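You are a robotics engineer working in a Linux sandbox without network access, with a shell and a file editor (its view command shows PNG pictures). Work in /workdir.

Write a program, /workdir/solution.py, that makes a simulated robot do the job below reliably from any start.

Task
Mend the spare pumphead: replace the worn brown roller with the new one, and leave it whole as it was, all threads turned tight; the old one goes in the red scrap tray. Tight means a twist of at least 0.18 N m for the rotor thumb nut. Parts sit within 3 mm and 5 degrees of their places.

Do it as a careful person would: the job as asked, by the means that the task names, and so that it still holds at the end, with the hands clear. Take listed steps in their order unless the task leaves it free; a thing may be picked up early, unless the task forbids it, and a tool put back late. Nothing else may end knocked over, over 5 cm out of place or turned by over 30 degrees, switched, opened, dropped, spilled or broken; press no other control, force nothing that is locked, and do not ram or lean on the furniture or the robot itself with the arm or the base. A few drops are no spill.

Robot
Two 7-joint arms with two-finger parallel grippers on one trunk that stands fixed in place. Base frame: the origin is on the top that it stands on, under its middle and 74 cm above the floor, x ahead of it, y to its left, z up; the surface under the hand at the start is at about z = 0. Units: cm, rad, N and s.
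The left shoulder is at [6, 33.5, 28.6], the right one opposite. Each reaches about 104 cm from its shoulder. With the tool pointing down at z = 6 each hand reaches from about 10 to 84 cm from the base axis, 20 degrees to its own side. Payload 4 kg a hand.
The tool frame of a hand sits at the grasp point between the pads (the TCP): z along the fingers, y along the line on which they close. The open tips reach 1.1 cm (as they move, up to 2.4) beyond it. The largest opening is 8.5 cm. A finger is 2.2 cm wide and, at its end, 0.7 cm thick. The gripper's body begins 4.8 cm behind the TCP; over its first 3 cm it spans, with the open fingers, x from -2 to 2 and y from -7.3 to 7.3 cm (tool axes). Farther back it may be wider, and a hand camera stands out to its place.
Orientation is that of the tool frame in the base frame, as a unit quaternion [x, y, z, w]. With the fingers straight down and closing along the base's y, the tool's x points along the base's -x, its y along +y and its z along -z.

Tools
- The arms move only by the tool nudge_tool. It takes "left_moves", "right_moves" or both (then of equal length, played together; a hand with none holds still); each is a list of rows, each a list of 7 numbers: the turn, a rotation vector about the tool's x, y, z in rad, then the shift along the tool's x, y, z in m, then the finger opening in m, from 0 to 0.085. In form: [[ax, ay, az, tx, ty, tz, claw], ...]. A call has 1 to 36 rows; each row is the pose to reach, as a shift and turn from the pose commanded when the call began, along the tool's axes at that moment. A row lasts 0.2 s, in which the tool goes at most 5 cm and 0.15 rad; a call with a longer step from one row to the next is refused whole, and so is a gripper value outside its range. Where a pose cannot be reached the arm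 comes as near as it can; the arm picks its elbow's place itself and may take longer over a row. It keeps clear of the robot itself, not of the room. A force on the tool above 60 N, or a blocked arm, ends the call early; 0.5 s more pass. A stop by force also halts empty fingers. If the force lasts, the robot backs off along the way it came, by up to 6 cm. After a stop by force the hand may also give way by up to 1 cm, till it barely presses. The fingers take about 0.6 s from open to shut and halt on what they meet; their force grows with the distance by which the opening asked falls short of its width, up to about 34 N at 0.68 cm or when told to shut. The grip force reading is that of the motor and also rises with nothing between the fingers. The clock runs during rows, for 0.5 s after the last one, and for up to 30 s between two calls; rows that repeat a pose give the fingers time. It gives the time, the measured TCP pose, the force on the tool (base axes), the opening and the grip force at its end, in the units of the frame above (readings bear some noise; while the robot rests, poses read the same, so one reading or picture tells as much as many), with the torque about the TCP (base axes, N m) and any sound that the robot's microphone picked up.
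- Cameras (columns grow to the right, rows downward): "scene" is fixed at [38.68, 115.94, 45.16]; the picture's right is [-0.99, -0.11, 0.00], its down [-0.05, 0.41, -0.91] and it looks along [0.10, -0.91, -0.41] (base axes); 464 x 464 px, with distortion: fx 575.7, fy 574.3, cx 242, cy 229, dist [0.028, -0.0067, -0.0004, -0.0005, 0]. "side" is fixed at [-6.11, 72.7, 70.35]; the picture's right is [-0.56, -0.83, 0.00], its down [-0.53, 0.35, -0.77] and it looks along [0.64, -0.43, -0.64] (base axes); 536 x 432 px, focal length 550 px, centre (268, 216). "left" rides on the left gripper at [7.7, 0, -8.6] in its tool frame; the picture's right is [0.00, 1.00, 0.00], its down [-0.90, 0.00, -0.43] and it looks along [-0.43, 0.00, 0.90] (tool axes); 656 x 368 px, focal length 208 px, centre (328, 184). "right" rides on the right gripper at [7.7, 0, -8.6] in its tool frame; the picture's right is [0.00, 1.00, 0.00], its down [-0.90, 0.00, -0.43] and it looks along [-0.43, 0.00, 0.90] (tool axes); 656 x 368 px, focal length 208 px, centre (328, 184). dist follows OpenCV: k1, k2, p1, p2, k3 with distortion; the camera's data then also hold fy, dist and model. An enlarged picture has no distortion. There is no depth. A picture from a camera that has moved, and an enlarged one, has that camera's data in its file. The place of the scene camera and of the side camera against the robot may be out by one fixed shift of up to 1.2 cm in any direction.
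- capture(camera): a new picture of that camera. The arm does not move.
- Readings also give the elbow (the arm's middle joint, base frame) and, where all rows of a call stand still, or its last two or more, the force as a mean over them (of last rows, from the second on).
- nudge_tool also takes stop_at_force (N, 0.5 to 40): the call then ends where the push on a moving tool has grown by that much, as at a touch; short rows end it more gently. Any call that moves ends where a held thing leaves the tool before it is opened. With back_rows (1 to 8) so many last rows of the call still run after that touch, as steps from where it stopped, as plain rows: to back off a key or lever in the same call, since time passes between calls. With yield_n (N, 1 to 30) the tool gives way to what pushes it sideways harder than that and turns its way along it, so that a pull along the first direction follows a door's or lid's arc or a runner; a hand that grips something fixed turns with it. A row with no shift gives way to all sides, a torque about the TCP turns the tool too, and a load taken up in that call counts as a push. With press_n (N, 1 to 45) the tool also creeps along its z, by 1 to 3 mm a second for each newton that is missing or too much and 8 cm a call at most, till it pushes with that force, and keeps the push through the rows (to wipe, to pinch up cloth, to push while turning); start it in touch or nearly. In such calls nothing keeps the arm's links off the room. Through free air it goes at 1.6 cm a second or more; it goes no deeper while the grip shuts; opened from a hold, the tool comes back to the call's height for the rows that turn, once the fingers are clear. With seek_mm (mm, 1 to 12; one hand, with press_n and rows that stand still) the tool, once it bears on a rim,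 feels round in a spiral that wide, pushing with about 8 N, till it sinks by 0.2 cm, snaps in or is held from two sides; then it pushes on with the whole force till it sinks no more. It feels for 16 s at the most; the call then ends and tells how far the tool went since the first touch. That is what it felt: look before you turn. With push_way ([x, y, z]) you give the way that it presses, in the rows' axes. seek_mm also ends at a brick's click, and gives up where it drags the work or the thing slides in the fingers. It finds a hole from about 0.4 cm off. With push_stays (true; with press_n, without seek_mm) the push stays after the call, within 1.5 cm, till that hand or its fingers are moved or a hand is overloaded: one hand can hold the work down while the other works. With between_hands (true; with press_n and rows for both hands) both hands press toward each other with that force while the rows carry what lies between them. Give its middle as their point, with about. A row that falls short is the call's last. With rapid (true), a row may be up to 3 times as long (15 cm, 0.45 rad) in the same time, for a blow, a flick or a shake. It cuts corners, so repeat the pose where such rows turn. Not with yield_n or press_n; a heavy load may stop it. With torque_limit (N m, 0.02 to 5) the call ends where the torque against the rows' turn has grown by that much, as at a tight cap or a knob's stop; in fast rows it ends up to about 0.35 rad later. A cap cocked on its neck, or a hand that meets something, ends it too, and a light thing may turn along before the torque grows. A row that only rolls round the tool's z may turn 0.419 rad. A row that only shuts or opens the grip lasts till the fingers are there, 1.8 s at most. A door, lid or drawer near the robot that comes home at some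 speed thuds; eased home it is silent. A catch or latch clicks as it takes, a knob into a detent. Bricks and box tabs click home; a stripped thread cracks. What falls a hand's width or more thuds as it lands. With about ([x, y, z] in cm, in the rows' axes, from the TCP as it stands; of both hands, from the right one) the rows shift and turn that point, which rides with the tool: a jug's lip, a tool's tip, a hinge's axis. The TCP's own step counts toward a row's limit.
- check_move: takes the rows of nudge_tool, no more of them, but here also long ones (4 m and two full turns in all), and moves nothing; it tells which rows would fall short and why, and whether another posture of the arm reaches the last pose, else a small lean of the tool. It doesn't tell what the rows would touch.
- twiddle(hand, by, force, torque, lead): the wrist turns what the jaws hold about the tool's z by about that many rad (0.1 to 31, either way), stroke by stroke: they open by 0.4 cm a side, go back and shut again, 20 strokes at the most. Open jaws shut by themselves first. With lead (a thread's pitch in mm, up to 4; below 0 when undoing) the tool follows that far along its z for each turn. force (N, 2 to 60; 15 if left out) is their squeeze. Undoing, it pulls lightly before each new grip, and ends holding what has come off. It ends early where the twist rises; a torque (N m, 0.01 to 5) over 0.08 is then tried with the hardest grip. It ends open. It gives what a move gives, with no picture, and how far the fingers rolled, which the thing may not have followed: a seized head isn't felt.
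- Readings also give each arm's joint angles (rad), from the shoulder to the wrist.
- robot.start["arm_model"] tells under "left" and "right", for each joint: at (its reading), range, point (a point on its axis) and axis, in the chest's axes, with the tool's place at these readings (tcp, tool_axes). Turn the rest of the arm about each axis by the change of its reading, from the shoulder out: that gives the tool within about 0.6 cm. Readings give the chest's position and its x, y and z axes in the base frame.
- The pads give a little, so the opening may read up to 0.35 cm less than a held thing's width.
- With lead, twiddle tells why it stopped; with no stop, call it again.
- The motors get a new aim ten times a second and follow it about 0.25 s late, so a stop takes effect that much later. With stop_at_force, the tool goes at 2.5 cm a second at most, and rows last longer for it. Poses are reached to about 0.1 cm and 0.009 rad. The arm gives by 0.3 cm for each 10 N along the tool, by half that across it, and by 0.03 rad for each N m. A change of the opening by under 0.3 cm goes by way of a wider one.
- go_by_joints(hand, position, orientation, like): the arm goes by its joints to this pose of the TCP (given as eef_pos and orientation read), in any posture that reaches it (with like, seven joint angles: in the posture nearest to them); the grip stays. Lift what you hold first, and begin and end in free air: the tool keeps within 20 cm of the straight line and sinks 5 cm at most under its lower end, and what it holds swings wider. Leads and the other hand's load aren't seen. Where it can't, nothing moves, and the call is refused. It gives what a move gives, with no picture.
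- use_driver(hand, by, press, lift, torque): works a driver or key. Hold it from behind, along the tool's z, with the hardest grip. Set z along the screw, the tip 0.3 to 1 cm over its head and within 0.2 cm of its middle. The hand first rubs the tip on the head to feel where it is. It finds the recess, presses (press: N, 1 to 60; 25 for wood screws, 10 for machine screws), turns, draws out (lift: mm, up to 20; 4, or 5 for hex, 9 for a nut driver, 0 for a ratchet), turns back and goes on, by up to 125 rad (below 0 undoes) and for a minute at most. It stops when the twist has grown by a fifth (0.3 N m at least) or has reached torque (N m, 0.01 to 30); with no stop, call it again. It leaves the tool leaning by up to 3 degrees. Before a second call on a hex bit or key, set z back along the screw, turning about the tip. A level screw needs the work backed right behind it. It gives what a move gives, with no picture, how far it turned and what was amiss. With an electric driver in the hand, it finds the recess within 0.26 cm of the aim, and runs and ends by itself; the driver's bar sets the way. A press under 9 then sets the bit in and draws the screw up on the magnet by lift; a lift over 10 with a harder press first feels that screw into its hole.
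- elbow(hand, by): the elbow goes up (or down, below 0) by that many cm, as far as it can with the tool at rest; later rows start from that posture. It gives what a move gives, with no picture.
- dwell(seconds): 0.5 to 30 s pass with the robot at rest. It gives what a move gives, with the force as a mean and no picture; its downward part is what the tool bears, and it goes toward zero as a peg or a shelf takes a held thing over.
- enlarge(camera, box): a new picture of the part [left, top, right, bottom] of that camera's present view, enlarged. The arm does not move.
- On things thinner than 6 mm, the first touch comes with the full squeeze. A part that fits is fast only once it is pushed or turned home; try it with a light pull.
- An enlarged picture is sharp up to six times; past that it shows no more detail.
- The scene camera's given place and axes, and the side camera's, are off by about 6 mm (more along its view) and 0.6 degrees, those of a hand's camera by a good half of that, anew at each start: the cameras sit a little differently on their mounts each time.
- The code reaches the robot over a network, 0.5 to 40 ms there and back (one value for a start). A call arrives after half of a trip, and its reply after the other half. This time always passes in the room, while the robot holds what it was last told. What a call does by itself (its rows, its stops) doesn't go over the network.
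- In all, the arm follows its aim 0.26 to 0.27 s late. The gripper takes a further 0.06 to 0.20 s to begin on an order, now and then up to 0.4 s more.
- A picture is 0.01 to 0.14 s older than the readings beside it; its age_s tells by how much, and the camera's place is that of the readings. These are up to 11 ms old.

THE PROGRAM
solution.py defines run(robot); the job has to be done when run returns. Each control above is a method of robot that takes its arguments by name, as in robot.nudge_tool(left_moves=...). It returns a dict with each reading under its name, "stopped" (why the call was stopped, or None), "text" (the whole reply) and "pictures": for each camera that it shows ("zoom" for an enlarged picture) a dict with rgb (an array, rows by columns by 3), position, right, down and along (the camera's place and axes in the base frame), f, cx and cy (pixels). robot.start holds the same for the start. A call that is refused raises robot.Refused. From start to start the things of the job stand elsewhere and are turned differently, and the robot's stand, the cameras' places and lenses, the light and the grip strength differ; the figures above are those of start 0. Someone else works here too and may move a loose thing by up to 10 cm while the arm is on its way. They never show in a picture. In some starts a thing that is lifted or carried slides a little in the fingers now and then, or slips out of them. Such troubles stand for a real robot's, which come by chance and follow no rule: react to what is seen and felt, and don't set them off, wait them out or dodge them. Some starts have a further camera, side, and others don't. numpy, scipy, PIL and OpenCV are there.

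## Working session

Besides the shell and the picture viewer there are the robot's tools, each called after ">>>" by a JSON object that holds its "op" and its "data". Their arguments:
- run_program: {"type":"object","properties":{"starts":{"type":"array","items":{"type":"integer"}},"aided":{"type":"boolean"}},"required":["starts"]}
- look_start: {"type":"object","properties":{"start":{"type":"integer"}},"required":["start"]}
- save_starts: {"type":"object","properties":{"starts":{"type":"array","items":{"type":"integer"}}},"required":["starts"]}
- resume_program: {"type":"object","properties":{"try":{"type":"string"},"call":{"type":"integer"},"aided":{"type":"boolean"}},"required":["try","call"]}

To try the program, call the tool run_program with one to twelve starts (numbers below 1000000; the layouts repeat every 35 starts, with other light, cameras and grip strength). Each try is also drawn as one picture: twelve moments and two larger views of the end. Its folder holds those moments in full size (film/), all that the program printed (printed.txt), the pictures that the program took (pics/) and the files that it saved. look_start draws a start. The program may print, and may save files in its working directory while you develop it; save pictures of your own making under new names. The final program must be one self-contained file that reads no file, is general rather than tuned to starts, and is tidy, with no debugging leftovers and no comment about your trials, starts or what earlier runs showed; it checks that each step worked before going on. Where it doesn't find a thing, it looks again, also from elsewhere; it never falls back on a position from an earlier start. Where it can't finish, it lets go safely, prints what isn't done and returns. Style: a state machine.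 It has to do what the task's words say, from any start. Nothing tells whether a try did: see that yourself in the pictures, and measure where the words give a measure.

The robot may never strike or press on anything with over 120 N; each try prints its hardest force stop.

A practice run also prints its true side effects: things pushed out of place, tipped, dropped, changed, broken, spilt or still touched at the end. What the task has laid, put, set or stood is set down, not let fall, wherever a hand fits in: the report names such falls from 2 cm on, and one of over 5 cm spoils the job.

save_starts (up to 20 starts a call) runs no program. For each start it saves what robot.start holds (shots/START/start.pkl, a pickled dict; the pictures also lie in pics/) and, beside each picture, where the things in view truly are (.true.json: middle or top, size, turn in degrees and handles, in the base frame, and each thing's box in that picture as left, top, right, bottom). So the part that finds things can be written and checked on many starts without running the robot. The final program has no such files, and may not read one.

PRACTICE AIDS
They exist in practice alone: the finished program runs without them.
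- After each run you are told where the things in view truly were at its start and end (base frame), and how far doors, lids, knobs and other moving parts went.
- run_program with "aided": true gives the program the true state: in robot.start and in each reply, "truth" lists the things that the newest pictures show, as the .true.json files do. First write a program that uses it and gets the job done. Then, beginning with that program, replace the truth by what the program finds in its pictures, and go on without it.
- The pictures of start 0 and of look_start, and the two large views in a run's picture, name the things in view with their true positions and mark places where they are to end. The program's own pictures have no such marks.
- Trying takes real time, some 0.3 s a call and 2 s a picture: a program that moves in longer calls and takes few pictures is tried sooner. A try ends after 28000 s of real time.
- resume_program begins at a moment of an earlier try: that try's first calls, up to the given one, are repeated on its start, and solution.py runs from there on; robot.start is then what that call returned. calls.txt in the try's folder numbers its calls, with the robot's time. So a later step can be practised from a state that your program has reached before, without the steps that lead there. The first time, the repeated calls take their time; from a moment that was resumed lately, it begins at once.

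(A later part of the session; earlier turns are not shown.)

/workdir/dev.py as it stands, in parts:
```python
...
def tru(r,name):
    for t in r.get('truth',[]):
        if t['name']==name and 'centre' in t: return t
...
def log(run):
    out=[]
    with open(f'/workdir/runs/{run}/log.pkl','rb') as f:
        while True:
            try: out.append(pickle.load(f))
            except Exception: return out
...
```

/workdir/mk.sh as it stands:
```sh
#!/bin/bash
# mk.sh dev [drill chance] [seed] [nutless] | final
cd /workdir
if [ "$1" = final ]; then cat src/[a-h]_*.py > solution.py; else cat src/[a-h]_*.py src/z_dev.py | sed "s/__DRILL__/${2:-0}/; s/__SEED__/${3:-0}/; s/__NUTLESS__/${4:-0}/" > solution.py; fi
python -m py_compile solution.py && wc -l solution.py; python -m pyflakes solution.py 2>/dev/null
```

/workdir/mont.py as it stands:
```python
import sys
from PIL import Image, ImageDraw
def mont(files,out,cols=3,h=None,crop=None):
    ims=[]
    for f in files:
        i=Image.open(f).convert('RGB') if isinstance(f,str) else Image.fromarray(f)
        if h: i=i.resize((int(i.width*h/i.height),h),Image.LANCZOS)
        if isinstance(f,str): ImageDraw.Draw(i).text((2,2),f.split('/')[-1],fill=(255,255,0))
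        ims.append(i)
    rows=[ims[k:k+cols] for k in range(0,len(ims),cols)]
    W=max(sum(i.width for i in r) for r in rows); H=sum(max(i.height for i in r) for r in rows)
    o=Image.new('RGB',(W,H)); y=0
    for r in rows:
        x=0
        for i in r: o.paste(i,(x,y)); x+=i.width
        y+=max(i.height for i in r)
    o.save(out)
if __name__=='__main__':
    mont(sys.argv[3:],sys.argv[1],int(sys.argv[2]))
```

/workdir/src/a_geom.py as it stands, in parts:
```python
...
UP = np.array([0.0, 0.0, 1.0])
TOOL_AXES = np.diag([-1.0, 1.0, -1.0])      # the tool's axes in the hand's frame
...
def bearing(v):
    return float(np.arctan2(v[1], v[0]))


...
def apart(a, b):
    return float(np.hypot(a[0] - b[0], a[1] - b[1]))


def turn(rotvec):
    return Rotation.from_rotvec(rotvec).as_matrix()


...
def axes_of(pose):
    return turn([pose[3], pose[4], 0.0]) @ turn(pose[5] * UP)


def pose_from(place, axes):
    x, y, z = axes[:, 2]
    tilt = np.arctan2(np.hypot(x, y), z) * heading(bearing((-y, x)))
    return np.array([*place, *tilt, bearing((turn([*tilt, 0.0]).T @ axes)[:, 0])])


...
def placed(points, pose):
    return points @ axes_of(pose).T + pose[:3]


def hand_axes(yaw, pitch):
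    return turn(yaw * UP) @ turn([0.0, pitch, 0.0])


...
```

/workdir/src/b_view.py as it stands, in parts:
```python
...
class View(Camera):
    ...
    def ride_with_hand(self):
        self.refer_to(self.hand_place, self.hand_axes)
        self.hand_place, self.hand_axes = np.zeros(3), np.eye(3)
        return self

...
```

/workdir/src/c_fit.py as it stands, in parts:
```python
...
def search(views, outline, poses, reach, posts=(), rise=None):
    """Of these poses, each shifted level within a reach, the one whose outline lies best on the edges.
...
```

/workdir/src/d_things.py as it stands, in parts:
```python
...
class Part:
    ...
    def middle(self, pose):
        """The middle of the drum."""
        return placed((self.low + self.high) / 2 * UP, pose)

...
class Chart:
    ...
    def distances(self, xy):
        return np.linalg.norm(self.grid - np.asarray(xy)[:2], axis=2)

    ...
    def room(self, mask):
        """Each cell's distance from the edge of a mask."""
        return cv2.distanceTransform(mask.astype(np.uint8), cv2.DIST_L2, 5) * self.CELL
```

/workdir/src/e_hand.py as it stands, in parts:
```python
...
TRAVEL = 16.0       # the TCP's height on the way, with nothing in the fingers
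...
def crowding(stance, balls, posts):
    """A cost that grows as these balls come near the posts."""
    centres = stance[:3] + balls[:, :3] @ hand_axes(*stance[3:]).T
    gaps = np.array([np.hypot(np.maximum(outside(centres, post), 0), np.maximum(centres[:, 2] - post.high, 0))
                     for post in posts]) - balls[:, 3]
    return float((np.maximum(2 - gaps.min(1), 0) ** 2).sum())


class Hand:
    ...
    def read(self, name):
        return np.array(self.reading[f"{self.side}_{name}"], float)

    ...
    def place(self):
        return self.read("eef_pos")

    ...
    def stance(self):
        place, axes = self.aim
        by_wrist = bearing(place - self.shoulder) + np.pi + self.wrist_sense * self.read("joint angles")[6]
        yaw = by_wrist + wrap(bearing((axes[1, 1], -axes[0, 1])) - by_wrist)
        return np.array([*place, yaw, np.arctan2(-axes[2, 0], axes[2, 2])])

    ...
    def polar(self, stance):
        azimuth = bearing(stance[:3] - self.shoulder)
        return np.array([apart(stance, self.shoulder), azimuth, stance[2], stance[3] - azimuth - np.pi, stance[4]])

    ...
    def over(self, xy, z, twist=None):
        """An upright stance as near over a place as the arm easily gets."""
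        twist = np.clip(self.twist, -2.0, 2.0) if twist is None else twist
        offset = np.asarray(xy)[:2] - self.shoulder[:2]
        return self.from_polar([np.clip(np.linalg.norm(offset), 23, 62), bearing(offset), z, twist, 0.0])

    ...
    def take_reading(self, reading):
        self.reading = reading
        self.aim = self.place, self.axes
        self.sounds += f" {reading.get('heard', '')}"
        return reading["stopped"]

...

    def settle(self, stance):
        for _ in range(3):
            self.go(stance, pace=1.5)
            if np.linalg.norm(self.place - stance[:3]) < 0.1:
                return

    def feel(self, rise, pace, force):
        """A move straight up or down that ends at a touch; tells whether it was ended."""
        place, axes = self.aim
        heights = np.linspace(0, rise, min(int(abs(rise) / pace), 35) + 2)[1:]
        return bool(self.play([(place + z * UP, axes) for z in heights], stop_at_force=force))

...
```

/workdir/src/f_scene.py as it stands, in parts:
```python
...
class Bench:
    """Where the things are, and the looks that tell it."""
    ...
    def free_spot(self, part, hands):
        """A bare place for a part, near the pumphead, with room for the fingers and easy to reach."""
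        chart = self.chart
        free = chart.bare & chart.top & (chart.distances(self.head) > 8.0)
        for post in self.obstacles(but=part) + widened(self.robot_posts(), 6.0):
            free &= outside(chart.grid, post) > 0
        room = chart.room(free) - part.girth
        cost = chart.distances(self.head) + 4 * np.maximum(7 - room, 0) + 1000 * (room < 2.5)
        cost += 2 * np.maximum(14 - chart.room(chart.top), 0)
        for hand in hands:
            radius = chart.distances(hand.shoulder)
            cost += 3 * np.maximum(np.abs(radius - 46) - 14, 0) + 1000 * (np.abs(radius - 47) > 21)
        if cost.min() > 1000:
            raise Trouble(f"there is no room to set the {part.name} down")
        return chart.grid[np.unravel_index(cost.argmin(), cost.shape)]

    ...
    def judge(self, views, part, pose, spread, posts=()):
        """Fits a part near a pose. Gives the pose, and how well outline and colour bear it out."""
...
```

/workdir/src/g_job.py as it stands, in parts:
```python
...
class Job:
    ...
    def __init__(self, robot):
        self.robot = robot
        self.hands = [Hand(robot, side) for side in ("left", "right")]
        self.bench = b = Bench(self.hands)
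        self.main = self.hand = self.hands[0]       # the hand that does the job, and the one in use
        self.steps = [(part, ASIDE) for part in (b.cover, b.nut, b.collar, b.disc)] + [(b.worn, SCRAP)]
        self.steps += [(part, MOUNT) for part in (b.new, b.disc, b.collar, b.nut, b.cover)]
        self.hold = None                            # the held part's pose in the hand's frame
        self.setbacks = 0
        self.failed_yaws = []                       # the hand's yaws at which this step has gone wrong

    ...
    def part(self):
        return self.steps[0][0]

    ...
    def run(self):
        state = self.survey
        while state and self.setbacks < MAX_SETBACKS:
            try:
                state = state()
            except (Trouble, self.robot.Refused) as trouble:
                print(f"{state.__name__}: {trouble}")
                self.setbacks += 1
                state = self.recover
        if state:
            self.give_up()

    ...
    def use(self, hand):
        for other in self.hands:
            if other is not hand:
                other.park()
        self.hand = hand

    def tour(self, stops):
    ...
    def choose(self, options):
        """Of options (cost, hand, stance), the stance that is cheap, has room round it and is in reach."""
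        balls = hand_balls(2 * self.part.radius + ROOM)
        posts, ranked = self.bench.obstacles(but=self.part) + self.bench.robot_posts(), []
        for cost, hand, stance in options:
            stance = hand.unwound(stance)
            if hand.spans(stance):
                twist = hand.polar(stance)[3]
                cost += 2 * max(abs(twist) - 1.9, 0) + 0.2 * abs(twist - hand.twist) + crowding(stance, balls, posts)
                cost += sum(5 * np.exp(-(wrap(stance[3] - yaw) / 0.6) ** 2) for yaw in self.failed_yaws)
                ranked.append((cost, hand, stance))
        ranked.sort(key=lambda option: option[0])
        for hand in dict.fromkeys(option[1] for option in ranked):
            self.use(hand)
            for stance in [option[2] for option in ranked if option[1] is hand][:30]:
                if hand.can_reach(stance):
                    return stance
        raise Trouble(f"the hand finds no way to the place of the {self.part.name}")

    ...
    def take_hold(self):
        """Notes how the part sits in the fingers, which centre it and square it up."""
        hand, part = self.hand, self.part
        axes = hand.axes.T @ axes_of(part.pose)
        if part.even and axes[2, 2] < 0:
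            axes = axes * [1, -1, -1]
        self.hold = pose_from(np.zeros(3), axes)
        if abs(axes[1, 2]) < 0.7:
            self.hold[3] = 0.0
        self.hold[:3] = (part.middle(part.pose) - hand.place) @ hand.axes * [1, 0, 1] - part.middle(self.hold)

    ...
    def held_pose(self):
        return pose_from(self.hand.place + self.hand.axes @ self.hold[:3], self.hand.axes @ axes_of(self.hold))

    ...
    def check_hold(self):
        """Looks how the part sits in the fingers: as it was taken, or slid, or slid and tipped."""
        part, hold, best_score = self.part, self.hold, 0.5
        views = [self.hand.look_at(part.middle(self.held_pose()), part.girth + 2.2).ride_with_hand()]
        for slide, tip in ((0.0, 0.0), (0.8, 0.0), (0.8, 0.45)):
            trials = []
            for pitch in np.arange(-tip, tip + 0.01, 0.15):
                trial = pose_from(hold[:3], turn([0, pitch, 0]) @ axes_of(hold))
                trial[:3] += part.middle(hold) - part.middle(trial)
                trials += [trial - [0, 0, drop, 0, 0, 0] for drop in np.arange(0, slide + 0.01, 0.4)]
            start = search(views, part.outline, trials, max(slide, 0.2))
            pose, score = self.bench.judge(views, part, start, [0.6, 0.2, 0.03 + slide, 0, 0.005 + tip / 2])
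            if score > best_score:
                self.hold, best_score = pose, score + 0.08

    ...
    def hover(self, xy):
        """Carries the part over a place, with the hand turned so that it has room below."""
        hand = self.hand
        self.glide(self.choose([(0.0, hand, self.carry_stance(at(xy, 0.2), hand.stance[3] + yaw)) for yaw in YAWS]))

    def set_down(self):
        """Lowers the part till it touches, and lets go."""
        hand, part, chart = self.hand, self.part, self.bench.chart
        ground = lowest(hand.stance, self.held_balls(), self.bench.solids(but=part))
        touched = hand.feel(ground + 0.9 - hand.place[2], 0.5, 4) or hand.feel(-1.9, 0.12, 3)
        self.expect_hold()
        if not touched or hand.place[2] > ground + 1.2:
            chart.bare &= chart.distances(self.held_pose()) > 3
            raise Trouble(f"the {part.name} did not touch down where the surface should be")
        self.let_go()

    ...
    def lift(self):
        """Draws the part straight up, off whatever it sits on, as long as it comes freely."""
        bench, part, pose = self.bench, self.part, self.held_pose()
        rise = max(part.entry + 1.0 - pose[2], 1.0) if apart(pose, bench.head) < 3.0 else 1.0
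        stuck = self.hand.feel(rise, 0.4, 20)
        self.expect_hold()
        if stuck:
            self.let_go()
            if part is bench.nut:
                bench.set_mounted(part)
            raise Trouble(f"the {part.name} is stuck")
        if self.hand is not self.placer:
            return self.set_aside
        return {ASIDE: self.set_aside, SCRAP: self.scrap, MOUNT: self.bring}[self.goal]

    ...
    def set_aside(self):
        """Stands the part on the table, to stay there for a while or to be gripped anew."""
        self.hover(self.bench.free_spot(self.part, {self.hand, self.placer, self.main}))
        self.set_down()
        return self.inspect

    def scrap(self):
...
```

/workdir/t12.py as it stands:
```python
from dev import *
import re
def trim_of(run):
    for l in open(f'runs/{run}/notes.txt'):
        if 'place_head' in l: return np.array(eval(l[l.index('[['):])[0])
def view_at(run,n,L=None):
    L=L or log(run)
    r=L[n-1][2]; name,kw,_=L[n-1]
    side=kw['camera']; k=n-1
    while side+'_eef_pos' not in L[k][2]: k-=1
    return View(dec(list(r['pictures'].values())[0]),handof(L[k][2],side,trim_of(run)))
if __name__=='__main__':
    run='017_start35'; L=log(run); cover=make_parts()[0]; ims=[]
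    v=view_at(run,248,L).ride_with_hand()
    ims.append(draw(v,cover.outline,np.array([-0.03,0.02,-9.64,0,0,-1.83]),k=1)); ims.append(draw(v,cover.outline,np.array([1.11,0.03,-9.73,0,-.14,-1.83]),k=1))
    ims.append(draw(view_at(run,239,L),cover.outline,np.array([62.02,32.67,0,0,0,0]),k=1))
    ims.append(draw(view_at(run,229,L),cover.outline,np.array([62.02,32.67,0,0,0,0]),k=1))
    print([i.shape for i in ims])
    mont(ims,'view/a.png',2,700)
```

```bash
cd /workdir; tail -40 solution.py; cat runs/020_start67/printed.txt | tail -20; cat t31.py
```

```text
        self.gap = 0.0 if self.read("gripper_force") > 5 else self.opening
        return stopped or ""

    def park(self):
        if not self.parked:
            self.go(*self.corners_to(self.porch), self.rest)

    def view_of(self, picture):
        self.mounts.append((picture["position"] - self.place) @ self.axes)
        return View(picture, self)

    def look(self):
        return self.view_of(self.robot.capture(camera=self.side)["pictures"][self.side])

    def look_at(self, point, half):
        """An enlarged picture of what lies within half of a point."""
        local, size = (point - self.place) @ self.axes, self.camera.size
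        reach = np.clip(half * self.camera.scale(local), 30, size[1] / 2)
        middle = np.clip(self.camera.project(local), reach, size - reach)
        box = [int(v) for v in (*(middle - reach), *(middle + reach))]
        return self.view_of(self.robot.enlarge(camera=self.side, box=box)["pictures"]["zoom"])



def run(robot):
    side = 'right' if robot.start['right_eef_pos'][2] < 50 else 'left'
    import pickle
    st = robot.start
    if 'arm_model' not in st:
        print(list(st))
    sh = np.array([6, -33.5 if side == 'right' else 33.5, 28.6])
    p = np.array(st[side + '_eef_pos']); az = bearing(p - sh)
    print('from', p, st[side + '_joint angles'])
    for r, z in ((apart(p, sh), 25), (apart(p, sh), 32), (45, 32), (45, 40), (30, 51)):
        axes = hand_axes(az + np.pi, 0) @ TOOL_AXES
        try:
            res = robot.go_by_joints(hand=side, position=[*(sh[:2] + r * heading(az)).tolist(), z], orientation=Rotation.from_matrix(axes).as_quat().tolist(), like=[az, 0.4, 0, 1.7, 0, 1.0, 0])
            print(r, z, res['time'], res['stopped'], res[side + '_eef_pos'], res[side + '_joint angles'], res['text'][-300:]); break
        except robot.Refused as e:
            print(r, z, 'refused', e)
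from [ 37.   -15.72  15.56] [0.134, 0.358, -0.487, 2.026, -2.897, -0.803, 1.848]
35.7369332763739 25 489.4 None [37.06, -15.73, 24.99] [0.356, 0.183, -0.171, 1.854, 0.031, 1.107, -0.016] 0.8, -0.1]
right_torque: [-0.03, 0.0, 0.0]
right_gripper_width: 3.6
right_gripper_force: 0.0
right_joint angles: [0.356, 0.183, -0.171, 1.854, 0.031, 1.107, -0.016]
right_elbow: [13.24, -30.9, 70.11]
chest position: [0.01, -0.01, 28.58]
chest axes: [[1.0, 0.0, 0.0], [0.0, 1.0, 0.0], [0.0, 0.0, 1.0]]
from t12 import *
run,lo,hi=sys.argv[1],int(sys.argv[2]),int(sys.argv[3]); L=log(run); M=L[0][2]['arm_model']
for i in range(lo-1,hi):
    name,kw,r=L[i]
    if name=='check_move': print(i+1,'check',r.get('text','')[:170])
    for side in('left','right'):
        if side+'_eef_pos' in r and (side+'_moves' in kw or kw.get('hand')==side):
            A=Rotation.from_quat(r[side+'_orientation']).as_matrix()@TOOL_AXES; sh=np.array(M[side]['point'][0]); p=np.array(r[side+'_eef_pos'])
            az=bearing(p-sh); yaw=bearing((A[1,1],-A[0,1])); e=np.array(r[side+'_elbow'])-sh; out=heading(az)
            print(i+1,name[:5],len(kw.get(side+'_moves',[])),np.round(p,1),'tw %.2f pitch %.2f'%(wrap(yaw-az-np.pi),np.arctan2(-A[2,0],A[2,2])),'eout %.0f'%(out[0]*e[1]-out[1]*e[0]),np.round(r[side+'_joint angles'],2),(r['stopped'] or '')[:90].replace('the force on the tool changed by as much as was asked','touch'),*( [r['text'][:200]] if 'short' in r.get('text','') else []))
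```

```bash
cd /workdir; python - <<'EOF'
import re
def sub(path, a, b):
    s = open(path).read()
    assert s.count(a) == 1, (path, a, s.count(a))
    open(path, 'w').write(s.replace(a, b))

H, J, S = 'src/e_hand.py', 'src/g_job.py', 'src/f_scene.py'
sub(H, '''        place, axes = self.aim
        by_wrist = bearing(place - self.shoulder) + np.pi + self.wrist_sense * self.read("joint angles")[6]
''', '''        (place, axes), joints = self.aim, self.read("joint angles")
        by_wrist = bearing(place - self.shoulder) + np.pi + self.wrist_sense * (joints[4] + joints[6])
''')
sub(H, '''    def settle(self, stance):
''', '''    def straighten(self):
        """Unfolds the wrist if it has bent over to its other side, where it has little range."""
        if self.parked or self.read("joint angles")[5] > 0:
            return
        self.feel(max(TRAVEL + 5 - self.place[2], 0.5), 0.5, 20)
        stance = self.over(self.place, TRAVEL + 10, 0.0)
        orientation = Rotation.from_matrix(hand_axes(*stance[3:]) @ TOOL_AXES).as_quat()
        self.take_reading(self.robot.go_by_joints(
            hand=self.side, position=stance[:3].tolist(), orientation=orientation.tolist(),
            like=[bearing(stance[:3] - self.shoulder), 0.4, 0.0, 1.7, 0.0, 1.0, 0.0]))

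    def settle(self, stance):
''')
sub(J, '''        for other in self.hands:
            if other is not hand:
''', '''        for other in self.hands:
            if self.hold is None:
                other.straighten()
            if other is not hand:
''')
sub(J, '''                twist = hand.polar(stance)[3]
                cost += 2 * max(abs(twist) - 1.9, 0) + 0.2 * abs(twist - hand.twist) + crowding(stance, balls, posts)
''', '''                twist, pitch = hand.polar(stance)[3:]
                cost += 2 * max(abs(twist) - 1.9, 0) + 0.2 * abs(twist - hand.twist) + crowding(stance, balls, posts)
                cost += 8 * max(pitch * np.cos(twist) - 0.25, 0) + abs(pitch * np.sin(twist))
''')
sub(J, '''        self.setbacks = 0
        self.failed_yaws = [] ''', '''        self.setbacks = 0                           # in this step
        self.fumbles = 0                            # since the part was last gripped
        self.failed_yaws = [] ''')
sub(J, '''                self.setbacks += 1
                state = self.recover
''', '''                self.setbacks += 1
                self.fumbles += 1
                state = self.recover
''')
sub(J, '''        self.hold = pose_from(np.zeros(3), axes)
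''', '''        self.hold, self.fumbles = pose_from(np.zeros(3), axes), 0
''')
sub(J, '''        rise = max(part.entry + 1.0 - pose[2], 1.0) if apart(pose, bench.head) < 3.0 else 1.0
        stuck = self.hand.feel(rise, 0.4, 20)
''', '''        rise = part.entry + 1.0 - pose[2] if apart(pose, bench.head) < 3.0 else 0.0
        stuck = self.hand.feel(max(rise, 0.3 if self.fumbles else 1.0), 0.4, 20)
''')
sub(J, '''        if self.hand is not self.placer:
            return self.set_aside
''', '''        if self.hand is not self.placer or self.fumbles >= 3:
            return self.set_aside
''')
sub(J, '''        hand, part, chart = self.hand, self.part, self.bench.chart
''', '''        hand, part = self.hand, self.part
''')
sub(J, '''        if not touched or hand.place[2] > ground + 1.2:
            chart.bare &= chart.distances(self.held_pose()) > 3
''', '''        if not touched or hand.place[2] > ground + 1.9:
''')
sub(J, '''        self.hover(self.bench.free_spot(self.part, {self.hand, self.placer, self.main}))
        self.set_down()
        return self.inspect
''', '''        chart, spot = self.bench.chart, self.bench.free_spot(self.part, {self.hand, self.placer, self.main})
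        try:
            self.hover(spot)
            self.set_down()
        except Trouble:
            chart.bare &= chart.distances(spot) > 4
            raise
        return self.inspect
''')
sub(J, '''        for slide, tip in ((0.0, 0.0), (0.8, 0.0), (0.8, 0.45)):
            trials = []
            for pitch in np.arange(-tip, tip + 0.01, 0.15):
                trial = pose_from(hold[:3], turn([0, pitch, 0]) @ axes_of(hold))
                trial[:3] += part.middle(hold) - part.middle(trial)
                trials += [trial - [0, 0, drop, 0, 0, 0] for drop in np.arange(0, slide + 0.01, 0.4)]
            start = search(views, part.outline, trials, max(slide, 0.2))
            pose, score = self.bench.judge(views, part, start, [0.6, 0.2, 0.03 + slide, 0, 0.005 + tip / 2])
''', '''        for shift, sink, tip in ((0.2, 0.0, 0.0), (0.2, 1.6, 0.0), (0.8, 0.8, 0.0), (0.8, 0.8, 0.45)):
            trials = []
            for pitch in np.arange(-tip, tip + 0.01, 0.15):
                trial = pose_from(hold[:3], turn([0, pitch, 0]) @ axes_of(hold))
                trial[:3] += part.middle(hold) - part.middle(trial)
                trials += [trial - [0, 0, drop, 0, 0, 0] for drop in np.arange(0, sink + 0.01, 0.2 + shift / 4)]
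            start = search(views, part.outline, trials, shift)
            pose, score = self.bench.judge(views, part, start, [0.6, 0.2, 0.03 + min(sink, 0.8), 0, 0.005 + tip / 2])
''')
sub(S, '''        cost += 2 * np.maximum(14 - chart.room(chart.top), 0)
        for hand in hands:
''', '''        cost += 2 * np.maximum(14 - chart.room(chart.top), 0)
        cost += sum(3 * np.maximum(24 - chart.distances(hand.shoulder), 0) for hand in self.hands)
        for hand in hands:
''')
EOF
./mk.sh dev 0 0; awk 'length > 120 {print FILENAME": "FNR}' src/[a-h]*.py; grep -n "==\|!!" runs/019_start69/notes.txt | sed -n 1,200p | tail -70
```

```text
1718 solution.py
1:   1    0.0 == survey cover left
4:   6    4.7 == calibrate cover left
21:  47   66.2 == reach_mounted cover right
24:  55   74.5 == lift cover right
26:  56   76.3 == set_aside cover right
29:  62   86.7 == inspect cover right
32:  63   86.7 == found cover right [ 34.93 -23.41   8.02] tilt 0.00 true [35.1, -23.5, 4.6] tilt 0
33:  63   86.7 == reach_mounted thumb nut right
36:  69   90.9 == unscrew thumb nut right
40:  78  282.2 == lift thumb nut right
41:  79  283.3 == set_aside thumb nut right
46:  82  288.2 !! Trouble('the right hand did not get to its place (DRILL: the held thing left the tool)')
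47:  82  288.2 == recover thumb nut right
48:  84  291.3 == hunt thumb nut right
53:  88  293.9 == found thumb nut right [ 48.96 -11.14   1.15] tilt 0.00 true [49.1, -11.2, 0.9] tilt 0
54:  88  293.9 == reach_mounted collar right
57:  97  303.2 == lift collar right
58:  98  305.3 == set_aside collar right
61: 104  315.1 == inspect collar right
64: 105  315.1 == found collar right [ 46.03 -17.09   0.6 ] tilt 0.00 true [46.1, -17.1, 0.6] tilt 0
65: 105  315.1 == reach_mounted disc right
69: 114  325.3 == lift disc right
70: 115  327.7 == set_aside disc right
74: 117  331.2 !! Trouble('the right hand did not get to its place (DRILL: the held thing left the tool)')
75: 117  331.2 == recover disc right
76: 119  335.1 == hunt disc right
84: 150  407.3 !! Trouble('the disc is nowhere to be seen')
85: 150  407.3 == recover disc left
86: 151  409.4 == hunt disc left
94: 185  498.7 == found disc right [ 52.8  -42.54   2.77] tilt 94.86 true [33.1, -8.2, 6.3] tilt 56
95: 185  498.7 == reach_loose disc right
99: 200  515.5 !! Trouble('the disc is not in the fingers')
100: 200  515.5 == recover disc right
101: 202  522.2 == hunt disc right
105: 227  584.3 == found disc right [ 51.72 -43.56   2.79] tilt 95.41 true [33.1, -8.2, 6.3] tilt 56
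106: 227  584.3 == reach_loose disc right
110: 241  600.6 !! Trouble('the disc is not in the fingers')
111: 241  600.6 == recover disc right
112: 243  607.3 == hunt disc right
117: 270  672.4 == found disc right [ 51.79 -43.53   2.78] tilt 85.04 true [33.1, -8.2, 6.3] tilt 56
118: 270  672.4 == reach_loose disc right
122: 284  689.1 !! Trouble('the disc is not in the fingers')
123: 284  689.1 == recover disc right
124: 286  695.8 == hunt disc right
128: 311  759.8 == found disc right [ 52.03 -43.27   2.79] tilt 84.62 true [33.1, -8.2, 6.3] tilt 56
129: 311  759.8 == give_up disc right
```

```bash
cd /workdir; cat t12.py; echo ------; cat t17.py; echo ------; cat dev.py; ls runs/016_start*/ | head -20; nproc; free -g
```

```text
from dev import *
import re
def trim_of(run):
    for l in open(f'runs/{run}/notes.txt'):
        if 'place_head' in l: return np.array(eval(l[l.index('[['):])[0])
def view_at(run,n,L=None):
    L=L or log(run)
    r=L[n-1][2]; name,kw,_=L[n-1]
    side=kw['camera']; k=n-1
    while side+'_eef_pos' not in L[k][2]: k-=1
    return View(dec(list(r['pictures'].values())[0]),handof(L[k][2],side,trim_of(run)))
if __name__=='__main__':
    run='017_start35'; L=log(run); cover=make_parts()[0]; ims=[]
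    v=view_at(run,248,L).ride_with_hand()
    ims.append(draw(v,cover.outline,np.array([-0.03,0.02,-9.64,0,0,-1.83]),k=1)); ims.append(draw(v,cover.outline,np.array([1.11,0.03,-9.73,0,-.14,-1.83]),k=1))
    ims.append(draw(view_at(run,239,L),cover.outline,np.array([62.02,32.67,0,0,0,0]),k=1))
    ims.append(draw(view_at(run,229,L),cover.outline,np.array([62.02,32.67,0,0,0,0]),k=1))
    print([i.shape for i in ims])
    mont(ims,'view/a.png',2,700)
------
from t12 import *
H={'cover':4.55,'thumb nut':.85,'collar':.6,'disc':.3,'new roller':1.2}
for run,n,name,hold,first,t,g in pickle.load(open('/tmp/holdviews.pkl','rb')):
    if name!=sys.argv[1]: continue
    v=View.__new__(View); vars(v).update(g); v.level=v.level.astype(np.float32); true=(np.array(t['centre'])-v.hand_place)@v.hand_axes; v.ride_with_hand()
    job=Job.__new__(Job); job.bench=b=Bench([]); part=[p for p in b.parts if p.name==name][0]; job.steps=[(part,MOUNT)]
    job.hold=np.array([0,0,first[2],0,0,first[5]]); R=[]
    b.share_of=lambda *a:1.0
    j=b.judge; b.judge=lambda *a:R.append(j(*a)) or R[-1]
    v.ride_with_hand=lambda:v
    job.hand=types.SimpleNamespace(look_at=lambda *a:v,place=np.zeros(3),axes=np.eye(3)); job.check_hold()
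    o=[0,0,part.grip-H[name]]
    print(run[4:],n,'true',np.round(true+o,2),t['tilt'],*[f'| {np.round(placed(H[name]*UP,p)+o,2)} {np.degrees(p[4]):.1f} {s:.2f}' for p,s in R],'->',np.round(placed(H[name]*UP,job.hold)+o,2),round(np.degrees(job.hold[4]),1))
------
import pickle, glob, numpy as np, cv2, sys, types, time
from mont import mont
def build(parts='abcdefgh'):
    return ''.join(open(f).read() for f in sorted(glob.glob('/workdir/src/*.py')) if f.split('/')[-1][0] in parts)
def handof(r, side, trim=np.zeros(6), cast=np.zeros(2)):
    if side+'_eef_pos' not in r:
        c=list(r['pictures'].values())[0]; M=np.array([[0,1,0],[-.9026,0,-.4305],[-.4305,0,.9026]]).T
        R=np.array([c[k] for k in('right','down','along')]).T@M.T
        return types.SimpleNamespace(place=np.array(c['position'])-R@[7.7,0,-8.6],axes=R@TOOL_AXES,opening=8.5,trim=trim,cast=cast,mounts=[[-7.68,0,8.55]])
    return types.SimpleNamespace(place=np.array(r[side+'_eef_pos'],float), axes=Rotation.from_quat(r[side+'_orientation']).as_matrix()@TOOL_AXES, opening=r[side+'_gripper_width'], trim=trim, cast=cast,mounts=[[-7.68,0,8.55]])
def rgb_of(view): return np.clip(np.exp(view.level)-12+.5,0,255).astype(np.uint8)
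def draw(view, outline, pose, posts=(), k=2, crop=True, im=None, col=(255,0,255), text=None):
    if im is None: im=cv2.resize(rgb_of(view),None,fx=k,fy=k,interpolation=cv2.INTER_CUBIC)
    p,n=visible_outline(view,outline,pose,posts)
    for u,v in view.project(placed(p,pose)):
        cv2.circle(im,(int(((u+.5)*k-.5)*8),int(((v+.5)*k-.5)*8)),10,col,-1,cv2.LINE_AA,3)
    if crop: h,w=im.shape[:2]; im=im[:,(w-h)//2:(w+h)//2].copy()
    if text: cv2.putText(im,text,(4,26),0,0.9,(255,255,0),2)
    return im
def tru(r,name):
    for t in r.get('truth',[]):
        if t['name']==name and 'centre' in t: return t
exec(build())
np.set_printoptions(suppress=True, precision=3, linewidth=170)
def log(run):
    out=[]
    with open(f'/workdir/runs/{run}/log.pkl','rb') as f:
        while True:
            try: out.append(pickle.load(f))
            except Exception: return out
def dec(p): return dict(p, rgb=cv2.imdecode(p['rgb'], cv2.IMREAD_UNCHANGED))
runs/016_start25/:
calls.txt
film
film.png
log.pkl
notes.txt
pics
printed.txt
solution.py

runs/016_start26/:
calls.txt
film
film.png
log.pkl
notes.txt
pics
printed.txt
solution.py

2
               total        used        free      shared  buff/cache   available
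Mem:               3           0           3           0           0           3
Swap:              0           0           0
```

```bash
cd /workdir; cat > t32.py <<'EOF'
from t12 import *
H={'cover':4.55,'thumb nut':.85,'collar':.6,'disc':.3,'new roller':1.2}
N={'cover': 'clear rotor cover', 'thumb nut': 'rotor thumb nut', 'collar': 'brass collar', 'disc': 'rotor disc', 'new roller': 'new roller'}
import os
for d in sorted(sum((glob.glob(f'runs/{p}*') for p in sys.argv[1:]),[])):
    run=d[5:]
    if not os.path.exists(d+'/notes.txt'): continue
    L=log(run); name=None
    for l in open(d+'/notes.txt'):
        m=re.search(r'== bring (.*) (left|right)',l)
        if m: name=m[1]
        m=re.match(r'\s*(\d+)\s+\S+\s+hold \[(.*)\]',l)
        if not m: continue
        n=int(m[1]); old=np.array(m[2].split(),float); t=tru(L[n-1][2],N[name])
        if t is None: continue
        v=view_at(run,n,L); true=(np.array(t['centre'])-v.hand_place)@v.hand_axes; v.ride_with_hand()
        job=Job.__new__(Job); job.bench=b=Bench([]); part=[p for p in b.parts if p.name==name][0]; job.steps=[(part,MOUNT)]
        job.hold=np.array([0,0,old[2],0,0,old[5]]) if abs(old[4])<.1 else old; R=[]
        b.share_of=lambda *a:1.0
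        j=b.judge; b.judge=lambda *a:R.append(j(*a)) or R[-1]
        v.ride_with_hand=lambda:v
        job.hand=types.SimpleNamespace(look_at=lambda *a:v,place=np.zeros(3),axes=np.eye(3)); job.check_hold()
        err=placed(H[name]*UP,job.hold)-true; erro=placed(H[name]*UP,old)-true
        flag='***' if np.abs(err).max()>.3 or np.abs(job.hold-old)[:3].max()>.15 else ''
        print(run,n,name,'err',np.round(err,2),'old',np.round(erro,2),[round(s,2) for p,s in R],flag,flush=True)
EOF
time python t32.py 016 017 018 019 > /tmp/t32.out; wc -l /tmp/t32.out; grep '\*\*\*' /tmp/t32.out; head -12 /tmp/t32.out
```

```text
231 /tmp/t32.out
016_start30 137 new roller err [0.13 0.06 0.1 ] old [ 0.29  0.02 -0.16] [0.68, 0.93, 0.94, 0.96] ***
016_start30 161 disc err [0.06 0.11 0.02] old [ 0.21  0.09 -0.22] [0.75, 0.97, 0.97, 0.97] ***
016_start30 249 cover err [0.08 0.11 0.13] old [ 0.3   0.07 -0.18] [0.47, 0.81, 0.81, 0.81] ***
016_start34 256 cover err [-0.09  0.01  0.08] old [ 0.05  0.07 -0.11] [0.62, 0.8, 0.8, 0.82] ***
016_start6 260 cover err [-0.04 -0.01  0.04] old [ 0.49  0.01 -0.06] [0.58, 0.67, 0.67, 0.83] ***
016_start6 287 cover err [-0.02 -0.07 -0.01] old [ 0.45 -0.06 -0.14] [0.51, 0.64, 0.64, 0.82] ***
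017_start35 248 cover err [ 0.08  0.04 -0.01] old [ 0.61  0.01 -0.12] [0.59, 0.69, 0.69, 0.85] ***
017_start35 274 cover err [0.01 0.04 0.02] old [ 0.54  0.02 -0.08] [0.54, 0.71, 0.71, 0.81] ***
017_start35 294 cover err [-0.03  0.05 -0.04] old [ 0.51  0.03 -0.16] [0.56, 0.56, 0.56, 0.85] ***
017_start35 319 cover err [-0.01  0.03 -0.05] old [ 0.49  0.02 -0.15] [0.59, 0.66, 0.66, 0.8] ***
017_start40 245 cover err [-0.11  0.02  0.07] old [0.43 0.07 0.06] [0.62, 0.69, 0.69, 0.86] ***
017_start42 264 cover err [ 0.08 -0.01 -0.12] old [ 0.54 -0.04 -0.25] [0.5, 0.73, 0.73, 0.82] ***
017_start42 285 cover err [ 0.34 -0.02 -0.02] old [ 0.5  -0.04 -0.29] [0.41, 0.66, 0.66, 0.64] ***
018_start41 161 new roller err [ 0.1   0.07 -0.16] old [-0.29  0.07 -0.17] [0.92, 0.95, 0.95, 0.95] ***
018_start41 185 disc err [ 0.07  0.08 -0.07] old [-0.25  0.1  -0.19] [0.34, 0.36, 0.95, 0.95] ***
018_start41 210 collar err [ 0.07  0.05 -0.1 ] old [-0.32  0.06 -0.11] [0.43, 0.47, 1.0, 1.0] ***
018_start41 234 thumb nut err [ 0.03  0.03 -0.15] old [-0.39  0.07 -0.16] [0.88, 0.44, 0.89, 0.89] ***
018_start41 264 cover err [-0.07  0.02 -0.02] old [-0.38  0.03 -0.11] [0.78, 0.89, 0.89, 0.88] ***
018_start50 341 new roller err [ 1.15  0.1  -1.44] old [ 1.18  0.15 -1.44] [0.63, 0.63, 0.63, 0.63] ***
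018_start50 361 new roller err [0.02 0.13 0.42] old [0.04 0.18 0.42] [0.94, 0.94, 0.94, 0.98] ***
018_start50 373 new roller err [0.01 0.12 0.39] old [0.03 0.16 0.39] [0.96, 0.97, 0.98, 0.98] ***
018_start50 385 new roller err [-0.03  0.06  0.38] old [-0.02  0.1   0.38] [0.97, 0.97, 0.97, 0.99] ***
018_start50 397 new roller err [-0.01  0.06  0.43] old [-0.    0.1   0.43] [0.97, 0.97, 0.97, 0.97] ***
018_start50 411 new roller err [-0.06  0.15  0.44] old [-0.05  0.21  0.44] [0.97, 0.97, 0.97, 0.99] ***
018_start50 423 new roller err [0.03 0.08 0.43] old [0.05 0.14 0.42] [0.98, 0.98, 0.98, 0.98] ***
018_start50 437 new roller err [0.04 0.11 0.38] old [0.06 0.15 0.37] [0.99, 0.99, 0.99, 0.99] ***
018_start54 245 disc err [-0.06  0.03  0.03] old [ 0.06  0.04 -0.14] [0.76, 0.92, 0.91, 0.92] ***
018_start54 257 disc err [-0.12 -0.01  0.06] old [ 0.02  0.02 -0.1 ] [0.77, 0.87, 0.87, 0.91] ***
018_start56 154 new roller err [ 0.07 -0.12 -0.13] old [-0.08 -0.18  0.06] [0.88, 0.88, 0.93, 0.96] ***
018_start56 221 thumb nut err [ 0.   -0.02 -0.09] old [-0.17 -0.06  0.05] [0.85, 0.93, 0.92, 0.95] ***
018_start59 362 thumb nut err [-0.02  0.11 -0.39] old [-0.05  0.13 -0.39] [0.77, 0.78, 0.76, 0.81] ***
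018_start59 375 thumb nut err [-0.02  0.08 -0.43] old [-0.07  0.07 -0.42] [0.72, 0.76, 0.76, 0.78] ***
018_start59 388 thumb nut err [ 0.08  0.03 -0.42] old [ 0.04  0.03 -0.42] [0.75, 0.74, 0.74, 0.78] ***
018_start59 401 thumb nut err [-0.03  0.09 -0.39] old [-0.08  0.09 -0.39] [0.72, 0.71, 0.73, 0.66] ***
018_start59 446 thumb nut err [ 0.    0.05 -0.4 ] old [-0.03  0.05 -0.4 ] [0.75, 0.8, 0.8, 0.72] ***
018_start59 460 thumb nut err [ 0.05  0.11 -0.41] old [ 0.01  0.11 -0.41] [0.75, 0.73, 0.73, 0.79] ***
018_start59 473 thumb nut err [ 0.07  0.02 -0.38] old [ 0.03  0.03 -0.38] [0.77, 0.74, 0.74, 0.76] ***
018_start59 486 thumb nut err [ 0.19  0.13 -0.54] old [ 0.16  0.14 -0.54] [0.83, 0.83, 0.42, 0.73] ***
016_start25 137 new roller err [-0.03 -0.02  0.  ] old [-0.02 -0.02 -0.  ] [0.97, 0.96, 0.96, 0.96] 
016_start25 159 disc err [-0.03 -0.02 -0.01] old [ 0.   -0.03 -0.04] [0.96, 0.97, 0.97, 0.97] 
016_start25 181 collar err [-0.   -0.03 -0.02] old [ 0.   -0.06 -0.02] [1.0, 1.0, 1.0, 1.0] 
016_start25 218 thumb nut err [-0.1  -0.05  0.05] old [-0.11 -0.07  0.05] [0.98, 0.97, 0.97, 0.98] 
016_start25 248 cover err [-0.04  0.06  0.02] old [0.   0.06 0.03] [0.86, 0.75, 0.75, 0.75] 
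016_start26 141 new roller err [0.01 0.15 0.04] old [0.06 0.19 0.03] [0.96, 0.96, 0.95, 0.96] 
016_start26 162 disc err [-0.05  0.08  0.02] old [-0.01  0.11  0.01] [0.98, 0.98, 0.98, 0.99] 
016_start26 186 collar err [-0.    0.15  0.  ] old [0.03 0.18 0.  ] [0.99, 0.99, 0.99, 0.99] 
016_start26 210 thumb nut err [ 0.   -0.09  0.16] old [ 0.02 -0.04  0.17] [0.98, 0.95, 0.96, 0.98] 
016_start26 240 cover err [-0.13  0.05  0.  ] old [-0.09  0.07  0.  ] [0.76, 0.79, 0.79, 0.8] 
016_start27 171 new roller err [ 0.09 -0.11  0.11] old [ 0.1  -0.13  0.11] [0.94, 0.95, 0.95, 0.93] 
016_start27 193 disc err [-0.05 -0.1   0.06] old [-0.02 -0.15  0.05] [0.93, 0.92, 0.92, 0.93] 
real	1m21.266s
user	1m17.380s
sys	0m3.915s
```

```bash
cd /workdir; grep -n "_DRILL =\|default_rng" runs/019_start64/solution.py | cut -c1-160
```

```text
1603:_DRILL = 0.2      # chance of an injected drop near the head, per carry
1607:        s.rng = np.random.default_rng(int(abs(sum(robot.start['left_joint angles'])) * 1000) + 7); s.drop = None; s.dropped = {}
```

```bash
cd /workdir; ./mk.sh dev 0.2 7; mkdir -p old/v2d; cp src/* old/v2d/
```

```text
1718 solution.py
```

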